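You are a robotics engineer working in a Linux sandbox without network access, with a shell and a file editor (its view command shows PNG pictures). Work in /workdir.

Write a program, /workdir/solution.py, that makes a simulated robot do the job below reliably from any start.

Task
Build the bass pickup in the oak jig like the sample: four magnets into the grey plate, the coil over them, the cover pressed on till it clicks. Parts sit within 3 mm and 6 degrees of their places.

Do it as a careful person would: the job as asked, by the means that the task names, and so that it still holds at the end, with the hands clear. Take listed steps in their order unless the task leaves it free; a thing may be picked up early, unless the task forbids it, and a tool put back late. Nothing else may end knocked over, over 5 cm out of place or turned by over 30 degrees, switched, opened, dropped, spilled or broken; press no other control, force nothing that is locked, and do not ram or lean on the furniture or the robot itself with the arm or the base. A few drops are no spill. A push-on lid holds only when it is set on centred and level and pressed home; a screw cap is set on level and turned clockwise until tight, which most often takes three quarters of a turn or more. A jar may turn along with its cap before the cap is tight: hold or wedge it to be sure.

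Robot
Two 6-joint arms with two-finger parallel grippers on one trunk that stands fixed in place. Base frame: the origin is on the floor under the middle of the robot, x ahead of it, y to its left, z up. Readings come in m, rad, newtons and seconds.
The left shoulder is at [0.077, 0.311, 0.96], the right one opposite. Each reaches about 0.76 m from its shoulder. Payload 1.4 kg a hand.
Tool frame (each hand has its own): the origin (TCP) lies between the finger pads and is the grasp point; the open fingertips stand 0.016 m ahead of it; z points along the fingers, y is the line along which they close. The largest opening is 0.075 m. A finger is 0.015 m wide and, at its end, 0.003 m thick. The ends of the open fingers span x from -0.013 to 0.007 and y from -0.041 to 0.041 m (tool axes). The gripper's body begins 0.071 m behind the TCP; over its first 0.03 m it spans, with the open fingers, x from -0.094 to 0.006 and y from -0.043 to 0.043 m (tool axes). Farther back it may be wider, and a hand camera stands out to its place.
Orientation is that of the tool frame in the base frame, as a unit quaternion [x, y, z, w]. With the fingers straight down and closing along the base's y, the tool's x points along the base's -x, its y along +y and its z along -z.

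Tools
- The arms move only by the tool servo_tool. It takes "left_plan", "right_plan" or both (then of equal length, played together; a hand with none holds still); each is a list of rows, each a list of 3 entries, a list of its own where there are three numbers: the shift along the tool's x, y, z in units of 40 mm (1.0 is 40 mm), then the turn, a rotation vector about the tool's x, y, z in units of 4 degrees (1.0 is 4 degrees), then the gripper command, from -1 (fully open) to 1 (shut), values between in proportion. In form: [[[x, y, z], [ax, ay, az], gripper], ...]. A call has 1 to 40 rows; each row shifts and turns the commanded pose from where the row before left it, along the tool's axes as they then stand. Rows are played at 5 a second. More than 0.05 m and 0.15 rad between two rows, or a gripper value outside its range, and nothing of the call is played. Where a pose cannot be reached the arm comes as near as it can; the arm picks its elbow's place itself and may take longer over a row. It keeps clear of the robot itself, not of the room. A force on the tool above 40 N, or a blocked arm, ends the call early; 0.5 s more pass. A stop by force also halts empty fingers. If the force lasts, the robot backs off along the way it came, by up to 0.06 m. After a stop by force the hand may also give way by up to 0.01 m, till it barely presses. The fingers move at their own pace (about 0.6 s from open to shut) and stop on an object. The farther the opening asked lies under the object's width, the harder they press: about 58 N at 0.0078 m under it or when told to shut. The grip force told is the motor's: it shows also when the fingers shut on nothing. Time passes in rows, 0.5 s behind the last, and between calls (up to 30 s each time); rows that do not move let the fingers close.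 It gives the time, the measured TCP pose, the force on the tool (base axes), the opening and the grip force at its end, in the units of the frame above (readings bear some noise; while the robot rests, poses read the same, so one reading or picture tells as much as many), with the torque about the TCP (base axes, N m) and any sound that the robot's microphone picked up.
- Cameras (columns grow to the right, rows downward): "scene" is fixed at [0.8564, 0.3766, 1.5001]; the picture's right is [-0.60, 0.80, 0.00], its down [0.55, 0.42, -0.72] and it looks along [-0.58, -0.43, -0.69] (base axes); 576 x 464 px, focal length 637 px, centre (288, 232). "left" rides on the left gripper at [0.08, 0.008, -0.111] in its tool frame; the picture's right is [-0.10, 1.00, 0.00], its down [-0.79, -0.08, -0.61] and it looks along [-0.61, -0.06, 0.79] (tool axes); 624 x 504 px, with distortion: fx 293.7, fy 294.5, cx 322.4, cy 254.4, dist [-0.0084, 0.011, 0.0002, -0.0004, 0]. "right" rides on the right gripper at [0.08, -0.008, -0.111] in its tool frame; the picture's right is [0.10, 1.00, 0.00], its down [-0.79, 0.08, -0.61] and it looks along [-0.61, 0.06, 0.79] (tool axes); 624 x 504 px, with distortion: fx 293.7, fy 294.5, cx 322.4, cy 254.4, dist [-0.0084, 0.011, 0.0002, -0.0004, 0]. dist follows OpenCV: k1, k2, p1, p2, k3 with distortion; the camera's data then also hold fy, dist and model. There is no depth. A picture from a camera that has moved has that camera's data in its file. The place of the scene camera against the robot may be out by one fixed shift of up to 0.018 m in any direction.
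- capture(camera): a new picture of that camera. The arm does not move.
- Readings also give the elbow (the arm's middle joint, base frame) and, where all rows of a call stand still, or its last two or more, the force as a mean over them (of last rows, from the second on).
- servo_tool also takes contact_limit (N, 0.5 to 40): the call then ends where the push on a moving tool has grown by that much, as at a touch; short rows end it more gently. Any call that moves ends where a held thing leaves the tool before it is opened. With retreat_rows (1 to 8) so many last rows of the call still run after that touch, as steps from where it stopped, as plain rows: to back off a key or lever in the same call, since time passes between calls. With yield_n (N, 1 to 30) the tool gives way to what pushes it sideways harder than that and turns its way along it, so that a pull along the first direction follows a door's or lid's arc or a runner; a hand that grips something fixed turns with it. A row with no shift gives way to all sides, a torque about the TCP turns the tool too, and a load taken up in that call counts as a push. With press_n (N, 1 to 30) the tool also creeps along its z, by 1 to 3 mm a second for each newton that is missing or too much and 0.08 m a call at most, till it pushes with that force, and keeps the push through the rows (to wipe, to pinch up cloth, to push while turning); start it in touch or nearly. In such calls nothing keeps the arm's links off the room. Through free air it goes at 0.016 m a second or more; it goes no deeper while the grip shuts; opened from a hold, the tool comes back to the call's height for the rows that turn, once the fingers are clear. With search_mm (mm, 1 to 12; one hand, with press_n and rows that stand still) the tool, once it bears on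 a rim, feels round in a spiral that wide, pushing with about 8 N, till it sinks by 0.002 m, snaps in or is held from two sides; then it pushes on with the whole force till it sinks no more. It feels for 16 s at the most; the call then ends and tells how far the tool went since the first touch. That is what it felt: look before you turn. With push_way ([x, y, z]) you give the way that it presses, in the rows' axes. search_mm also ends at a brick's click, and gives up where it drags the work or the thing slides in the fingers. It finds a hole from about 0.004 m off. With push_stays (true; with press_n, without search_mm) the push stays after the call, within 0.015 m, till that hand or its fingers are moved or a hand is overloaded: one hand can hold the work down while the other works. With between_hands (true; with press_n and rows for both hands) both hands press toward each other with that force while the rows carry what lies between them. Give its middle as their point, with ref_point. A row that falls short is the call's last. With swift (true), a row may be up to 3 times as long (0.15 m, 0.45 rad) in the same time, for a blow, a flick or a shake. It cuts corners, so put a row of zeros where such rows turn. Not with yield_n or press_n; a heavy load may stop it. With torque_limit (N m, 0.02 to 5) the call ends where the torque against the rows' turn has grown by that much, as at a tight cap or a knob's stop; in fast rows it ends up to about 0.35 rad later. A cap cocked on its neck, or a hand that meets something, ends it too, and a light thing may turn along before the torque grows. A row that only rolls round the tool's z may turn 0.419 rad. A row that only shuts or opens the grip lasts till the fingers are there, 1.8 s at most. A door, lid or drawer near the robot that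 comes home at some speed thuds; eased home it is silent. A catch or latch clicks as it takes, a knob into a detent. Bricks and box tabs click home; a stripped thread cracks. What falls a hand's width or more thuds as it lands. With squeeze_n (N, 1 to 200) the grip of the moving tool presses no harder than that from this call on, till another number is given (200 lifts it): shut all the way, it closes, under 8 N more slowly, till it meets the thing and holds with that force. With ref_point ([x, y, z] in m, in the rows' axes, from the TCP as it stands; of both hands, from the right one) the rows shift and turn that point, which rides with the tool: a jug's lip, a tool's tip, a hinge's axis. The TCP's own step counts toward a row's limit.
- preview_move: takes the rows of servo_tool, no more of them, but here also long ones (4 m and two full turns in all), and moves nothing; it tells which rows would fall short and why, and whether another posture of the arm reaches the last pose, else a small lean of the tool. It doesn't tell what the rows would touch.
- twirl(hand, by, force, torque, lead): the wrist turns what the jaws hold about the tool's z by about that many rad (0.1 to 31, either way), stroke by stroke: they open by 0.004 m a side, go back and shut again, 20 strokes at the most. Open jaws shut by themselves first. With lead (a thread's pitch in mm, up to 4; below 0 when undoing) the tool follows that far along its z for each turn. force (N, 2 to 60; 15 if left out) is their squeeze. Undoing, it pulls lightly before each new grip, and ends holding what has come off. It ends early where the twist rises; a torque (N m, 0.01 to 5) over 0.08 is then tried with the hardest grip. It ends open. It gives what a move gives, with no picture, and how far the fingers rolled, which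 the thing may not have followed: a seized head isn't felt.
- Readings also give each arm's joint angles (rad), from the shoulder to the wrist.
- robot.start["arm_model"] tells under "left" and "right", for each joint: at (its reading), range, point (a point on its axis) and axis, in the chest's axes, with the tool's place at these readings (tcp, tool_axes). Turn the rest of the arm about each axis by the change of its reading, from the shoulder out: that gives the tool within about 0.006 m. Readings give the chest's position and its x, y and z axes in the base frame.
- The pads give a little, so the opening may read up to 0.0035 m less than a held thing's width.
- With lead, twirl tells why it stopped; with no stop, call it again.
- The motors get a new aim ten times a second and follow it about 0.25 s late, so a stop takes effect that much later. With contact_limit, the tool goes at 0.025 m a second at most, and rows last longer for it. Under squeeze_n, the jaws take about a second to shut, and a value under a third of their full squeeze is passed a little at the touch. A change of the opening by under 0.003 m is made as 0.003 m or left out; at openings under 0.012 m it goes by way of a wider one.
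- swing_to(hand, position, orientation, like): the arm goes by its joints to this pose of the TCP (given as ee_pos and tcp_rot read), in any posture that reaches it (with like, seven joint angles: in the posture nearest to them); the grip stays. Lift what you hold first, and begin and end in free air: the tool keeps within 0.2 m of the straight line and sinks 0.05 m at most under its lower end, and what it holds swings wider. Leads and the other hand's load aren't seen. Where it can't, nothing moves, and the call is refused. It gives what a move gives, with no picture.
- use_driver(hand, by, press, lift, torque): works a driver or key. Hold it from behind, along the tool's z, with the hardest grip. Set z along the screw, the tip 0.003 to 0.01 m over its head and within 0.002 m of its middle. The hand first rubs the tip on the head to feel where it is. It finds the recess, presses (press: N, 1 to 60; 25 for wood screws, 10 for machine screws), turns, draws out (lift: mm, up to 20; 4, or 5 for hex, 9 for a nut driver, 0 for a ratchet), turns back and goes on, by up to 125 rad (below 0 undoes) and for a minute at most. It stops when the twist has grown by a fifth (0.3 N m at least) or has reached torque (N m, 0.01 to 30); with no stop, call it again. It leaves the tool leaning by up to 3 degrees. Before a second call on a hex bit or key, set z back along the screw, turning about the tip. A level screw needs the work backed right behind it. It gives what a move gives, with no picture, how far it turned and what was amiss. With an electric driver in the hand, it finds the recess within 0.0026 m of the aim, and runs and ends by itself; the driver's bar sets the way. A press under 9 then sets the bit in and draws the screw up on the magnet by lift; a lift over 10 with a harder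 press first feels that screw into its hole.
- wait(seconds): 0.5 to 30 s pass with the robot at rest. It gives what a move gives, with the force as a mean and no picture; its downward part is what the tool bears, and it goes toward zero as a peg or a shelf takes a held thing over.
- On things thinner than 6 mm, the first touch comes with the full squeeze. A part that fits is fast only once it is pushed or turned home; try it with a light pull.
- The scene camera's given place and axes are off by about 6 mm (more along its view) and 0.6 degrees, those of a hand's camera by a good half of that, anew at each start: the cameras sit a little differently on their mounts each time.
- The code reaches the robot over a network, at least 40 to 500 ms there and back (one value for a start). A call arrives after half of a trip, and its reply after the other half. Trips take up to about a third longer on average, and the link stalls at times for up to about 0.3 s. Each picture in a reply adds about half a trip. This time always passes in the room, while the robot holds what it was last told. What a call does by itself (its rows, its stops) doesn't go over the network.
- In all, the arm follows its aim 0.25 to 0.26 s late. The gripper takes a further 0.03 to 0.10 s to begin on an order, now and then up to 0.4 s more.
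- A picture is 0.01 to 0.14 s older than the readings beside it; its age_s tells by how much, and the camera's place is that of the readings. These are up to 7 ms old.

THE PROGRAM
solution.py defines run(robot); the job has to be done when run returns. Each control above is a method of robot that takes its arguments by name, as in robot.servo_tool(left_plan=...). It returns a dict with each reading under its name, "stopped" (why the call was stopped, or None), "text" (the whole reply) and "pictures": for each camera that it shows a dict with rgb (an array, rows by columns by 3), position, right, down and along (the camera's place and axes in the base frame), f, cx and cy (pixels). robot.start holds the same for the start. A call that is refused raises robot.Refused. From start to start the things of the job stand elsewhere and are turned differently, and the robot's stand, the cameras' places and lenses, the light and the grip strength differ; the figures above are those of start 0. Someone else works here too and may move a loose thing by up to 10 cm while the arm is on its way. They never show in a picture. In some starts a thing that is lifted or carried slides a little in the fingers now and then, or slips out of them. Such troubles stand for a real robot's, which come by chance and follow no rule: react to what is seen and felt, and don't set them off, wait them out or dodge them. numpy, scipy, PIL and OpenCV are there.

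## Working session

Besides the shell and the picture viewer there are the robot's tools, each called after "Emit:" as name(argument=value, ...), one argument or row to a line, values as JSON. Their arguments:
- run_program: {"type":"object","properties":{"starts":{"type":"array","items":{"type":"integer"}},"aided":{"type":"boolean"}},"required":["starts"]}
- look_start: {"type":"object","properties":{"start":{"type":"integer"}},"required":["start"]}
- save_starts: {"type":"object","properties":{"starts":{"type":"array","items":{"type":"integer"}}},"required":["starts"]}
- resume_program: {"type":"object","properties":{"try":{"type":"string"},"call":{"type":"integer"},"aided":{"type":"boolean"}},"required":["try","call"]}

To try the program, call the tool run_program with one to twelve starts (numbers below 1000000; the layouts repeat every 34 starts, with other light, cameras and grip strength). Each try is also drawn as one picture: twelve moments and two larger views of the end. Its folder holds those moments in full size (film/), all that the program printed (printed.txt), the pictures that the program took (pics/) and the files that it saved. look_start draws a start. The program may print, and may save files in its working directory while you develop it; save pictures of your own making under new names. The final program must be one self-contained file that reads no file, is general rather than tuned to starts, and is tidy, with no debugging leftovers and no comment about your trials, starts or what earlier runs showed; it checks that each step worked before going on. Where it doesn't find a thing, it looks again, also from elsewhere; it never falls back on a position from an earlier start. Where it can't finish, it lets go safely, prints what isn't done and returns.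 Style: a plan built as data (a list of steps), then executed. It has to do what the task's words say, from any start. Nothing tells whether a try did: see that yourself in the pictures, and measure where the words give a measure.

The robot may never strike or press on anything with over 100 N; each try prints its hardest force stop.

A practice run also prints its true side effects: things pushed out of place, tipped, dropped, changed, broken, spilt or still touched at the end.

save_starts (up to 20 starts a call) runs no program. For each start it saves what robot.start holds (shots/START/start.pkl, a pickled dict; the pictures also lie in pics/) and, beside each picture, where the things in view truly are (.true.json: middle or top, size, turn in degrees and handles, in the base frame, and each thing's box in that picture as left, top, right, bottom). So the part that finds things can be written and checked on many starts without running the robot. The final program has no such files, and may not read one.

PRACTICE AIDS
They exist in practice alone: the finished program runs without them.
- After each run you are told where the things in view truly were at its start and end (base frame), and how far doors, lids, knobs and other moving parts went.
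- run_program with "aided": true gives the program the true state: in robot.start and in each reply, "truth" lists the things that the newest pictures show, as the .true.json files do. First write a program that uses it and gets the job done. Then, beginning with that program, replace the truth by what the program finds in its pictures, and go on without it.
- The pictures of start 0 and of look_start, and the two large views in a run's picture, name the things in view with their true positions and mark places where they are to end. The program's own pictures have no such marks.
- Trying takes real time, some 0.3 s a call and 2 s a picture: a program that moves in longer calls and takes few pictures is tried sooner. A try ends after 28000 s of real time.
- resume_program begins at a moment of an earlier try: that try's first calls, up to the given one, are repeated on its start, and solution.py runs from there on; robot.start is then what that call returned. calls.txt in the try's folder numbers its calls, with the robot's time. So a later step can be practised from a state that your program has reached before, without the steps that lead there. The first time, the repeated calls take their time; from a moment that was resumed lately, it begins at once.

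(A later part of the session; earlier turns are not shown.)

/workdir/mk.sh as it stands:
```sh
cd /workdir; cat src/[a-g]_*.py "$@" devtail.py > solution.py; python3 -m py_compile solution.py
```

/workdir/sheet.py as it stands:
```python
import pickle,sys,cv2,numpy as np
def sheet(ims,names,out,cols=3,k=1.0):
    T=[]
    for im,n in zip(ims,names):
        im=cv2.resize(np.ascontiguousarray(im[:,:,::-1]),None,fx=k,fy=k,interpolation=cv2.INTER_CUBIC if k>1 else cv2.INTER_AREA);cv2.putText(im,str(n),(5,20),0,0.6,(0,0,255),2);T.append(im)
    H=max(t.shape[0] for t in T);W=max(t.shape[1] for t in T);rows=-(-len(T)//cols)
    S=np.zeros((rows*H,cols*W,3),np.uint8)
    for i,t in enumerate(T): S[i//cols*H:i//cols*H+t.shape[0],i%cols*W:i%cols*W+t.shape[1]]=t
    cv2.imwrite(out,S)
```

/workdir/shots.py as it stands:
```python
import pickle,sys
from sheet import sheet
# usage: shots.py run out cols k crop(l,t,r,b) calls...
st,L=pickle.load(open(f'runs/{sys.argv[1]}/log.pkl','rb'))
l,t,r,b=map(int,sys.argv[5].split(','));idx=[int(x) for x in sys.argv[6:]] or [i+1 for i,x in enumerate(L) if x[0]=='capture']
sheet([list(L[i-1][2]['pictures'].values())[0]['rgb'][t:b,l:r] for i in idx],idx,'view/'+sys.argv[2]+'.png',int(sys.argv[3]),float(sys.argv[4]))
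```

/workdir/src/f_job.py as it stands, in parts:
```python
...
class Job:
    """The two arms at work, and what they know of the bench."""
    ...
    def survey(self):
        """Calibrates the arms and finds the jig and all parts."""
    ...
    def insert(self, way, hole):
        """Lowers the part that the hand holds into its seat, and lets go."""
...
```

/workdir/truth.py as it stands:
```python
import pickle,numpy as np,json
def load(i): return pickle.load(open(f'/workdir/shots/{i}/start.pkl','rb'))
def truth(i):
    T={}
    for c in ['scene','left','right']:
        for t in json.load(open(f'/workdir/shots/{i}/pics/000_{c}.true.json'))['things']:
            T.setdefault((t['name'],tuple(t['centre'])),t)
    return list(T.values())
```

```bash
cd /workdir && ls runs/014_start4/film runs/014_start4/pics | head -80; cat runs/014_start4/printed.txt | head -30; ls runs
```

```text
runs/014_start4/film:
00_0s.png
01_18s.png
02_43s.png
03_70s.png
04_88s.png
05_100s.png
06_123s.png
07_138s.png
08_163s.png
09_191s.png
10_233s.png
11_258s.png

runs/014_start4/pics:
000_left.json
000_left.png
000_right.json
000_right.png
000_scene.json
000_scene.png
007_right.json
007_right.png
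010_right.json
010_right.png
012_right.json
012_right.png
015_right.json
015_right.png
020_left.json
020_left.png
023_left.json
023_left.png
025_left.json
025_left.png
028_left.json
028_left.png
031_left.json
031_left.png
035_left.json
035_left.png
039_left.json
039_left.png
042_left.json
042_left.png
045_left.json
045_left.png
048_left.json
048_left.png
052_left.json
052_left.png
056_left.json
056_left.png
059_left.json
059_left.png
063_left.json
063_left.png
068_left.json
068_left.png
074_right.json
074_right.png
077_right.json
077_right.png
081_right.json
081_right.png
084_right.json
084_right.png
088_right.json
088_right.png
090_right.json
090_right.png
093_right.json
093_right.png
097_right.json
097_right.png
102_right.json
102_right.png
105_right.json
105_right.png
109_right.json
Traceback (most recent call last):
  File "solution.py", line 1247, in run
    try: _run(tap)
         ~~~~^^^^^
  File "solution.py", line 1211, in run
    job.fit_magnet(number)
    ~~~~~~~~~~~~~~^^^^^^^^
  File "solution.py", line 1187, in fit_magnet
    self.fit(MAGNET, self.order[number])
    ~~~~~~~~^^^^^^^^^^^^^^^^^^^^^^^^^^^^
  File "solution.py", line 1170, in fit
    self.pick(thing, way)
    ~~~~~~~~~^^^^^^^^^^^^
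  File "solution.py", line 1078, in pick
    raise Trouble(f"the {shape.name} is no longer where it was")
<run_path>.Trouble: the magnet is no longer where it was

003_start0
004_start4
005_start20
006_start4
007_start29
007_start4
008_start29
009_start0
010_start0
011_start0
012_start0
013_start0
014_start4
```

```bash
cd /workdir && cut -c1-220 runs/014_start4/say.txt | grep -v "^       " | sed -n '28,125p'; python3 shots.py 014_start4 a 4 2 230,150,430,330 2>&1 | tail -2
```

```text
   #21 t=64.7 servo l 10  [0.3116, 0.0639, 0.8525] F [3.9, -1.9, -1.8] op 0.0232 0.1 
   #22 capture left
   #23 t=66.2 servo l 2  [0.313, 0.0661, 0.8637] F [5.2, -1.5, -2.9] op 0.0232 0.1 
   #24 t=68.3 servo l 7  [0.3093, 0.0642, 0.8378] F [0.3, 0.2, 1.3] op 0.0232 0.2 
   #25 capture left
  aim [-1.61  1.06 -2.81] 1.61 [  4.  18.  12. -13. -10.   6.]
   #26 t=69.9 servo l 3  [0.3134, 0.0664, 0.8624] F [0.1, -1.5, -2.4] op 0.0232 0.0 
   #27 t=72.0 servo l 7  [0.3109, 0.0629, 0.8411] F [0.3, 1.1, 2.2] op 0.0232 0.0 
   #28 capture left
  aim [0.1  0.12 1.09] 0.12000000000000001 [ 5.69 13.04  4.08 -7.68 -8.45  3.85]
   #29 t=73.4 servo l 2  [0.3119, 0.0666, 0.8452] F [0.0, -0.6, -2.1] op 0.0232 0.1 
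   #30 t=75.5 servo l 7  [0.3102, 0.063, 0.8246] F [0.6, 0.3, 2.2] op 0.0232 0.1 
   #31 capture left
  aim [-0.2   0.4   0.69] 0.4 [ 6.18 14.39  3.62 -7.61 -7.59  5.65]
   #32 t=77.9 servo l 5  [0.3089, 0.063, 0.823] F [0.1, 0.7, 0.7] op 0.0081 50.1 
  seat [-2.38 -1.82 -2.99 -0.19 -0.4  -0.69]
   #33 t=80.0 servo l 7  [0.309, 0.0627, 0.86] F [1.7, 1.0, -3.0] op 0.0081 50.2 
   #34 capture left
  load 1.0 1.0 [ 0.   -0.    0.    1.13 -0.09 -0.11] 0.0081
   #35 t=83.3 servo l 11  [0.4315, -0.0854, 0.8758] F [-7.5, 4.6, 0.7] op 0.0081 50.3 
   #36 capture left
  load 1.0 0.94 [ 0.    0.01  0.    0.05 -0.03 -0.25] 0.0081
   #37 t=84.8 servo l 2  [0.4319, -0.0831, 0.8801] F [-1.8, -0.1, -2.3] op 0.0081 50.5 
   #38 t=86.8 servo l 7  [0.4314, -0.0855, 0.8559] F [0.5, 0.1, 2.4] op 0.0081 50.2 
   #39 capture left
  load 1.0 1.0 [ 0.    0.    0.    0.05  0.   -0.22] 0.0081
  aim [0.68 0.26 1.16] 0.68 [ 6.78 15.02  3.38 -8.85 10.    5.07]
   #40 t=88.5 servo l 3  [0.4323, -0.0831, 0.8777] F [-2.9, 0.5, -3.2] op 0.0081 50.0 
   #41 t=90.5 servo l 7  [0.4311, -0.0864, 0.8543] F [0.1, 0.7, 1.5] op 0.0081 49.4 
   #42 capture left
  load 1.0 1.0 [ 0.    0.    0.    0.04 -0.01 -0.24] 0.0081
  aim [-0.09 -0.95 -0.42] 0.95 [ 5.11 25.   -7.17  0.63  0.34  1.95]
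   #43 t=92.2 servo l 3  [0.4306, -0.0825, 0.8755] F [-1.9, 1.2, -3.2] op 0.0081 50.1 
   #44 t=94.3 servo l 7  [0.4303, -0.0857, 0.8557] F [-0.4, 1.3, 1.9] op 0.0081 49.8 
   #45 capture left
  load 1.0 1.0 [ 0.    0.    0.    0.   -0.01 -0.24] 0.0081
  aim [-1.16 -0.6   0.73] 1.16 [ 4.24 19.39  2.19 -5.89  1.24  3.19]
   #46 t=96.0 servo l 3  [0.4312, -0.0826, 0.8765] F [-2.6, 0.3, -3.8] op 0.0081 50.3 
   #47 t=98.1 servo l 7  [0.4314, -0.086, 0.8554] F [0.2, -0.4, 1.6] op 0.0081 50.0 
   #48 capture left
  load 1.0 1.0 [ 0.   -0.    0.    0.    0.   -0.19] 0.0081
  aim [-0.05 -1.15  0.5 ] 1.15 [ 3.02 19.75  3.33 -8.95  2.36  2.65]
   #49 t=99.8 servo l 3  [0.4321, -0.0823, 0.8709] F [1.7, -3.1, -2.2] op 0.0081 49.5 
   #50 t=102.8 servo l 12  [0.431, -0.0856, 0.8436] F [1.8, 0.2, 3.2] op 0.0081 50.0 
   #51 capture left
  load 1.0 1.0 [ 0.01 -0.01  0.   -0.01 -0.01 -0.17] 0.0081
  over seat -2.4627485186452525 [-0.26 -0.22 -2.46]
   #52 t=104.1 swing l 0  [0.4313, -0.0855, 0.8441] F [-0.1, 0.3, 0.0] op 0.0081 49.8 
   #53 t=105.8 servo l 4  [0.4316, -0.0852, 0.844] F [0.5, -0.3, -0.1] op 0.0239 0.2 
   #54 t=107.9 servo l 7  [0.4316, -0.0842, 0.8727] F [-0.4, 0.3, -2.1] op 0.0239 0.1 
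   #55 capture left
  fitted 0 True [-28.94   0.42  16.  ] -0.02272600490070208
direct [np.float64(0.99), np.float64(0.81), np.float64(0.93)]
FIT magnet 1 right cost 0.81 -0.12 0.68 lean 5.000000000000001 yaws 90.00005303572907 99.83431125109958 tilt 0.0 0.0235 0.0235
   #56 t=116.2 servo l 25  [0.2229, 0.4695, 1.0017] F [4.0, 1.8, 2.9] op 0.0239 0.1 
   #57 t=117.1 swing l 0  [0.2205, 0.4689, 1.0018] F [5.4, 1.9, 1.9] op 0.0239 0.0 
   #58 t=122.7 servo r 24  [0.3634, -0.1129, 0.8538] F [-3.3, -4.1, 0.1] op 0.0239 0.0 
   #59 capture right
   #60 t=124.1 servo r 2  [0.3635, -0.1175, 0.8626] F [2.0, 1.4, -2.1] op 0.0239 0.0 
   #61 t=126.2 servo r 7  [0.3584, -0.1145, 0.8374] F [0.3, -0.5, 2.2] op 0.0239 0.0 
   #62 capture right
  aim [-1.42 -2.13 -2.75] 2.13 [  4.  18.  12. -13. -10.   6.]
   #63 t=127.8 servo r 3  [0.3626, -0.1162, 0.8639] F [1.3, 1.9, -3.5] op 0.0239 0.0 
   #64 t=129.9 servo r 7  [0.3601, -0.1121, 0.8413] F [0.6, -0.7, 2.7] op 0.0239 0.0 
   #65 capture right
  aim [0.23 0.42 1.04] 0.42000000000000004 [  5.7   15.15   2.7   -7.28 -11.84   1.8 ]
   #66 t=131.5 servo r 2  [0.3615, -0.1161, 0.8466] F [0.2, 1.0, -2.2] op 0.0239 0.1 
   #67 t=133.6 servo r 7  [0.3595, -0.1115, 0.8234] F [1.6, -1.5, 2.6] op 0.0239 0.2 
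   #68 capture right
  aim [-0.32  0.63 -0.11] 0.63 [  4.9   15.11   4.36  -9.09 -12.95   1.96]
   #69 t=135.9 servo r 5  [0.3582, -0.1118, 0.8219] F [-2.5, -2.7, 0.8] op 0.0077 49.8 
  seat [ 1.32  5.28 -5.04 -0.6  -0.33  0.11]
   #70 t=138.0 servo r 7  [0.3591, -0.1126, 0.8575] F [0.0, -0.1, -2.1] op 0.0077 50.3 
   #71 capture right
  load 1.0 0.62 [-0.04 -0.07 -0.    0.65  0.05  0.35] 0.0077
   #72 t=140.7 servo r 8  [0.4323, -0.0514, 0.8695] F [-5.6, -5.0, -1.0] op 0.0077 50.0 
   #73 capture right
  load 1.0 0.81 [-0.03 -0.02 -0.    0.22  0.43  0.15] 0.0077
   #74 t=142.2 servo r 2  [0.4351, -0.0541, 0.872] F [3.4, 2.5, -1.9] op 0.0077 50.2 
   #75 t=144.3 servo r 7  [0.4329, -0.0498, 0.8499] F [0.8, -0.7, 1.7] op 0.0077 50.0 
   #76 capture right
  load 1.0 0.56 [-0.08 -0.01 -0.    0.23 -0.1   0.07] 0.0077
  aim [-0.01  0.27  0.49] 0.27 [  4.57  16.82   1.98  -6.55 -11.71   3.7 ]
   #77 t=145.9 servo r 3  [0.4349, -0.055, 0.8632] F [1.1, 1.0, -3.0] op 0.0077 49.7 
   #78 t=149.0 servo r 12  [0.4335, -0.05, 0.843] F [4.5, 3.5, 5.3] op 0.0077 50.3 
   #79 capture right
  load 1.0 0.62 [-0.05 -0.01  0.    0.33 -0.12  0.11] 0.0077
  over seat 3.098279410986726 [ 0.82 -0.17  3.1 ]
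   #80 t=151.5 servo r 7  [0.4336, -0.052, 0.8515] F [1.5, 1.8, -2.1] op 0.0077 50.0 
   #81 t=152.5 servo r 2  [0.4358, -0.054, 0.8716] F [-0.2, 1.6, -2.9] op 0.0077 50.4 
   #82 t=154.6 servo r 7  [0.4321, -0.0511, 0.8488] F [0.4, -0.9, 1.4] op 0.0077 49.7 
   #83 capture right
  load 1.0 0.62 [-0.08 -0.   -0.   -0.02  0.02 -0.06] 0.0077
  aim [-0.68 -0.95 -0.17] 0.95 [ 5.13 15.39  5.55 -9.78 -9.91  4.34]
   #84 t=156.3 servo r 3  [0.4351, -0.0546, 0.8723] F [6.9, 5.2, -1.6] op 0.0077 50.0 
   #85 t=158.4 servo r 7  [0.4327, -0.0498, 0.8495] F [-0.7, -1.3, 1.1] op 0.0077 50.4 
   #86 capture right
  load 1.0 0.75 [-0.06  0.01 -0.   -0.01  0.03 -0.05] 0.0077
```

```bash
cd /workdir && python3 shots.py 014_start4 a 4 2.2 240,170,440,340 62 68 71 76 79 108 129 133
```

```text
(no output)
```

View /workdir/view/a.png

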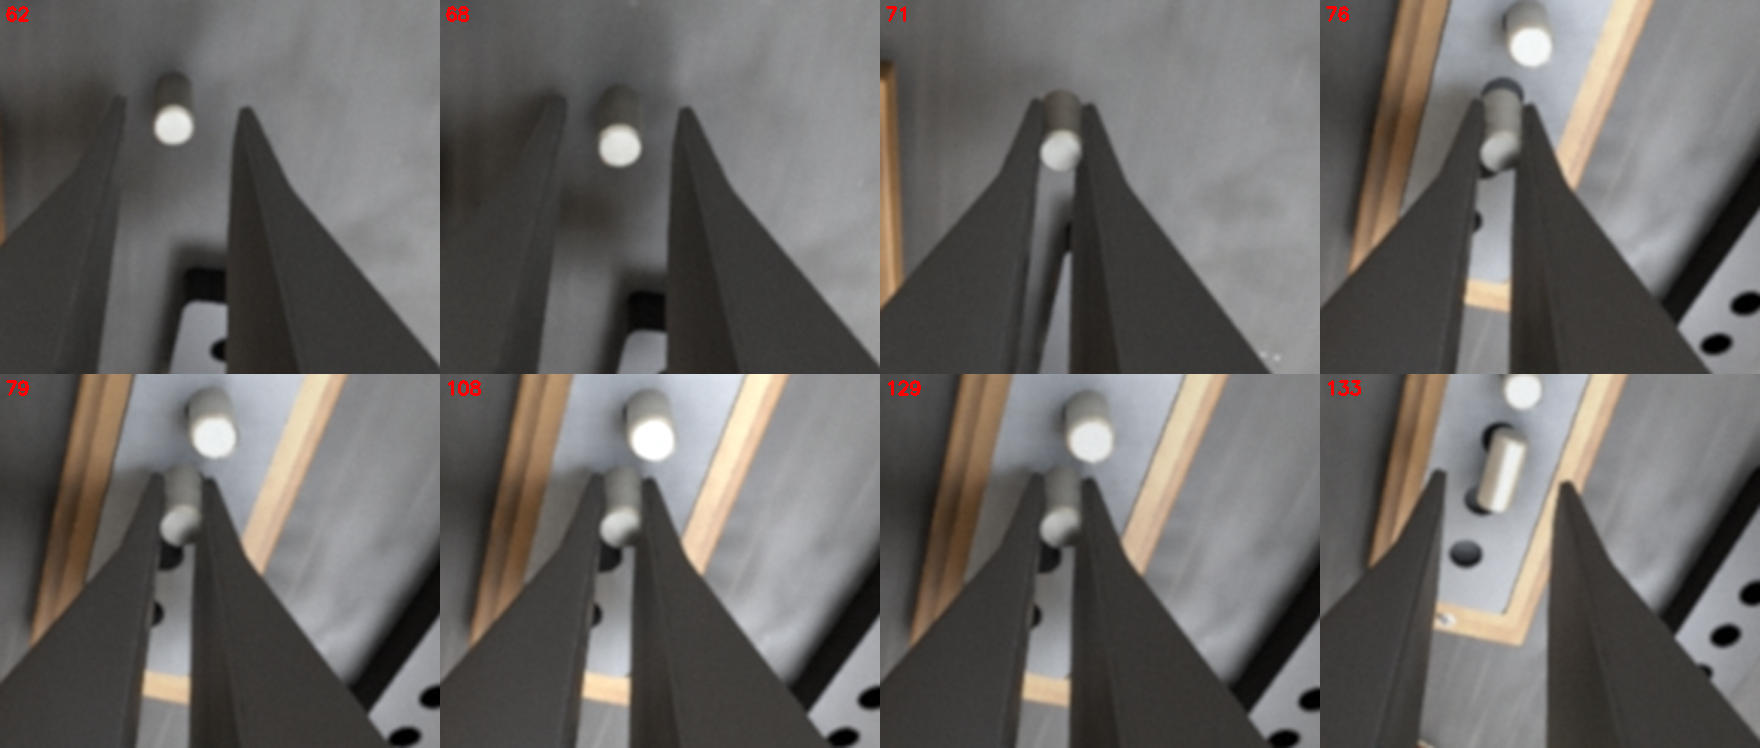

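```bash
cd /workdir && python3 -c "
import pickle
st,L=pickle.load(open('runs/013_start0/log.pkl','rb'))
caps=[(i+1,r) for i,(n,k,r) in enumerate(L) if n=='capture']
i,r=caps[-1]
print(i,r.keys())
for t in r['truth']: print(t)
print([ (n,'truth' in r) for n,k,r in L[-4:]])
" | cut -c1-420; head -c 1500 runs/014_start4/calls.txt | tail -c 600
```

```text
7 98.1 s servo_tool
48 98.3 s capture
49 99.8 s servo_tool
50 102.8 s servo_tool
51 103.1 s capture
52 104.1 s swing_to
53 105.8 s servo_tool
54 107.9 s servo_tool
55 108.1 s capture
56 116.2 s servo_tool
57 117.1 s swing_to
58 122.7 s servo_tool
59 122.8 s capture
60 124.1 s servo_tool
61 126.2 s servo_tool
62 126.4 s capture
63 127.8 s servo_tool
64 129.9 s servo_tool
65 130.2 s capture
66 131.5 s servo_tool
67 133.6 s servo_tool
68 133.8 s capture
69 135.9 s servo_tool
70 138.0 s servo_tool
71 138.2 s capture
72 140.7 s servo_tool
73 140.9 s capture
74 142.2 s servo_tool
75 144.3 s servo_toTraceback (most recent call last):
  File "<string>", line 5, in <module>
    i,r=caps[-1]
        ~~~~^^^^
IndexError: list index out of range
```

```bash
cd /workdir && for r in 009_start0 010_start0 011_start0 012_start0; do python3 -c "
import pickle
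st,L=pickle.load(open('runs/$r/log.pkl','rb'))
caps=[(i+1,r) for i,(n,k,r) in enumerate(L) if n=='capture']
print(len(L),len(caps))
i,r=caps[-1]
print(i,r.keys())
if '$r'=='011_start0':
  for t in r['truth']: print(t)
print([ (n,'truth' in r) for n,k,r in L[-4:]])
" | cut -c1-420; done
```

```text
3 1
3 dict_keys(['stopped', 'text', 'taken', 'truth', 'pictures'])
[('swing_to', True), ('swing_to', True), ('capture', True)]
48 19
48 dict_keys(['stopped', 'text', 'taken', 'truth', 'pictures'])
[('capture', True), ('servo_tool', True), ('swing_to', True), ('capture', True)]
21 9
21 dict_keys(['stopped', 'text', 'taken', 'truth', 'pictures'])
{'name': 'copper coil', 'centre': [0.442, -0.042, 0.806], 'size': [0.085, 0.025, 0.012], 'yaw': 60.0, 'tilt': 0, 'foot_top_z': [0.8, 0.812]}
{'name': 'rod magnet', 'centre': [0.544, 0.148, 0.81], 'size': [0.01, 0.01, 0.021], 'yaw': -148.0, 'tilt': 0, 'foot_top_z': [0.8, 0.821]}
{'name': 'rod magnet', 'centre': [0.377, -0.031, 0.849], 'size': [0.01, 0.01, 0.021], 'yaw': 38.0, 'tilt': 1, 'foot_top_z': [0.839, 0.86]}
{'name': 'rod magnet', 'centre': [0.403, 0.044, 0.81], 'size': [0.01, 0.01, 0.021], 'yaw': -91.0, 'tilt': 0, 'foot_top_z': [0.8, 0.821]}
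{'name': 'rod magnet', 'centre': [0.557, 0.098, 0.81], 'size': [0.01, 0.01, 0.021], 'yaw': -76.0, 'tilt': 0, 'foot_top_z': [0.8, 0.821]}
{'name': 'black pickup cover', 'centre': [0.447, 0.182, 0.808], 'size': [0.092, 0.031, 0.016], 'yaw': -73.0, 'tilt': 0, 'foot_top_z': [0.8, 0.815]}
{'name': 'grey bobbin plate', 'centre': [0.535, 0.0, 0.817], 'size': [0.096, 0.034, 0.007], 'yaw': -90.0, 'tilt': 0, 'foot_top_z': [0.814, 0.821]}
{'name': 'mounted sample pickup', 'centre': [0.53, -0.15, 0.814], 'size': [0.104, 0.066, 0.029], 'yaw': -90.0, 'tilt': 0, 'foot_top_z': [0.8, 0.829]}
{'name': 'ink pad lid', 'centre': [0.635, -0.065, 0.814], 'handles': [[0.595, -0.065, 0.814]], 'moves': 'turns', 'axis': [0.0, 1.0, 0.0], 'pivot': [0.672, -0.065, 0.809], 'now': -0.0, 'shut_open': [0.0, 115.0]}
{'name': 'black ink pad', 'centre': [0.637, -0.065, 0.806], 'size': [0.108, 0.074, 0.012], 'yaw': -90.0, 'tilt': 0, 'foot_top_z': [0.8, 0.812]}
{'name': 'rubber stamp', 'centre': [0.65, 0.04, 0.839], 'size': [0.062, 0.032, 0.078], 'yaw': -90.0, 'tilt': 0, 'foot_top_z': [0.8, 0.878], 'handles': [[0.65, 0.04, 0.861]]}
{'name': 'mahogany offcut', 'centre': [0.73, -0.19, 0.822], 'size': [0.11, 0.24, 0.044], 'yaw': -90.0, 'tilt': 0, 'foot_top_z': [0.8, 0.844]}
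{'name': 'maple finish sample', 'centre': [0.72, 0.22, 0.806], 'size': [0.12, 0.16, 0.012], 'yaw': -86.0, 'tilt': 0, 'foot_top_z': [0.8, 0.812]}
{'name': 'sanding block', 'centre': [0.81, -0.06, 0.815], 'size': [0.11, 0.062, 0.03], 'yaw': 0.0, 'tilt': 0, 'foot_top_z': [0.8, 0.83]}
{'name': 'open wax tin', 'centre': [0.81, 0.05, 0.81], 'size': [0.08, 0.08, 0.02], 'yaw': -105.0, 'tilt': 0, 'foot_top_z': [0.8, 0.82]}
[('servo_tool', True), ('capture', True), ('servo_tool', True), ('capture', True)]
61 26
61 dict_keys(['stopped', 'text', 'taken', 'truth', 'pictures'])
[('capture', True), ('servo_tool', True), ('swing_to', True), ('capture', True)]
```

```bash
cd /workdir && cat > solution.py <<'EOF'
import numpy as np
from scipy.spatial.transform import Rotation
def show(r):
    for t in r.get('truth',[]):
        if t['name'] in ('rod magnet','grey bobbin plate') and abs(t['centre'][0]-.435)<.02: print('  ',t['name'],t['centre'],t['yaw'],t['tilt'],t['foot_top_z'])
def run(robot):
    r=robot.start
    print(r['right_ee_pos'])
    show(robot.capture(camera='right'))
    R=Rotation.from_quat(r['right_tcp_rot']).as_matrix()
    r=robot.servo_tool(right_plan=[[[0,0,0],[0,0,0],1]]*3,press_n=6,search_mm=6,push_way=(-R[2]).tolist())
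    print(r['text'][-700:])
    show(robot.capture(camera='right'))
EOF
```

```text
(no output)
```

Emit:
resume_program(
  try="014_start4",
  call=126,
  aided=true,
)

```text
start 4: the program ran to its end; ended at 262 s after 3 calls; force stops 0; side effects: bp pole3 is still touched; picture: runs/015_start4/film.png
truly, at the start (base frame, m): copper coil middle [0.458, 0.086, 0.806], turned 154.0 degrees; rod magnet middle [0.313, 0.065, 0.81], turned -119.0 degrees; rod magnet middle [0.373, -0.177, 0.81], turned 71.0 degrees; rod magnet middle [0.496, -0.029, 0.81], turned -16.0 degrees; rod magnet middle [0.363, -0.123, 0.81], turned 26.0 degrees; black pickup cover middle [0.342, -0.019, 0.808], turned 86.0 degrees; mounted sample pickup middle [0.43, -0.2, 0.814], turned -90.0 degrees; grey bobbin plate middle [0.435, -0.05, 0.817], turned -90.0 degrees; ink pad lid middle [0.535, -0.115, 0.814], turned to -0.0 degrees (shut 0.0, open 115.0); black ink pad middle [0.537, -0.115, 0.806], turned -90.0 degrees; rubber stamp middle [0.55, -0.01, 0.839], turned -90.0 degrees; mahogany offcut middle [0.63, -0.24, 0.822], turned -90.0 degrees; maple finish sample middle [0.62, 0.17, 0.806], turned -86.0 degrees
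truly, at the end (base frame, m): copper coil middle [0.458, 0.086, 0.806], turned 154.0 degrees; rod magnet middle [0.435, -0.08, 0.826], turned -98.0 degrees; rod magnet middle [0.373, -0.177, 0.81], turned 71.0 degrees; rod magnet middle [0.496, -0.029, 0.81], turned -16.0 degrees; rod magnet middle [0.438, -0.062, 0.831], turned 29.0 degrees; black pickup cover middle [0.342, -0.019, 0.808], turned 86.0 degrees; grey bobbin plate middle [0.436, -0.051, 0.817], turned -90.0 degrees; ink pad lid middle [0.535, -0.115, 0.814], turned to -0.0 degrees (shut 0.0, open 115.0); black ink pad middle [0.537, -0.115, 0.806], turned -90.0 degrees; rubber stamp middle [0.55, -0.01, 0.839], turned -90.0 degrees; mounted sample pickup middle [0.43, -0.2, 0.814], turned -90.0 degrees; mahogany offcut middle [0.63, -0.24, 0.822], turned -90.0 degrees; sanding block middle [0.71, -0.11, 0.815], turned 0.0 degrees; open wax tin middle [0.71, 0.0, 0.81], turned -105.0 degrees; maple finish sample middle [0.62, 0.17, 0.806], turned -86.0 degrees; white index card middle [0.58, 0.31, 0.8], turned -90.0 degrees
truly, parts that move: ink pad lid turns from 0 (shut) to 115 (open) degrees: -0 at the start, -0 to -0 on the way, -0 at the end
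[0.4336, -0.051, 0.8422]
   rod magnet [0.435, -0.08, 0.826] -98.0 0 [0.816, 0.837]
   rod magnet [0.436, -0.062, 0.831] 28.0 0 [0.821, 0.842]
   grey bobbin plate [0.435, -0.051, 0.817] -90.0 0 [0.814, 0.821]
: 0.1
left_joint angles: [-0.7, -0.037, 0.0, 1.775, 1.403, 1.567, -0.695]
left_elbow: [0.0683, 0.3069, 1.224]
right_ee_pos: [0.437, -0.0539, 0.8407]
right_tcp_rot: [0.772, -0.636, 0.017, 0.004]
right_force: [1.9, 5.7, 11.4]
right_mean force: [-1.12, 0.19, 8.88]
right_ft_torque: [-0.17, 0.11, -0.07]
right_opening: 0.0077
right_gripper_force: 50.2
right_joint angles: [0.679, 0.869, 0.0, 1.145, 1.129, 1.606, -1.086]
right_elbow: [0.233, -0.1609, 1.1301]
right joints allow a turn about the tool's z of: [3.316, -0.873]
the right tool went since the first touch: [0.0012, 0.0, -0.0001]
chest position: [-0.0003, 0.0, 0.96]
chest axes: [[1.0, 0.0, 0.0002], [0.0, 1.0, -0.0001], [-0.0002, 0.0001, 1.0]]
   rod magnet [0.435, -0.08, 0.826] -98.0 0 [0.816, 0.837]
   rod magnet [0.438, -0.062, 0.831] 29.0 1 [0.821, 0.842]
   grey bobbin plate [0.436, -0.051, 0.817] -90.0 0 [0.814, 0.821]
```

```bash
cd /workdir && cat > x3.py <<'EOF'

def run(robot):
    job = Job(robot)
    job.survey()
EOF
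sh mk.sh x3.py; python3 - <<'EOF'
import sys; sys.path.insert(0,'/workdir')
from truth import truth
import numpy as np
P={}
for i in range(34):
    for t in truth(i):
        if t['name'] in ('rod magnet','copper coil','black pickup cover'): P.setdefault(t['name'],[]).append(t['centre'])
for k,v in P.items(): v=np.array(v); print(k,len(v),v.min(0),v.max(0))
EOF
```

```text
copper coil 34 [ 0.325 -0.199  0.806] [0.566 0.303 0.806]
rod magnet 136 [ 0.273 -0.278  0.81 ] [0.631 0.277 0.81 ]
black pickup cover 34 [ 0.296 -0.266  0.808] [0.521 0.281 0.808]
```

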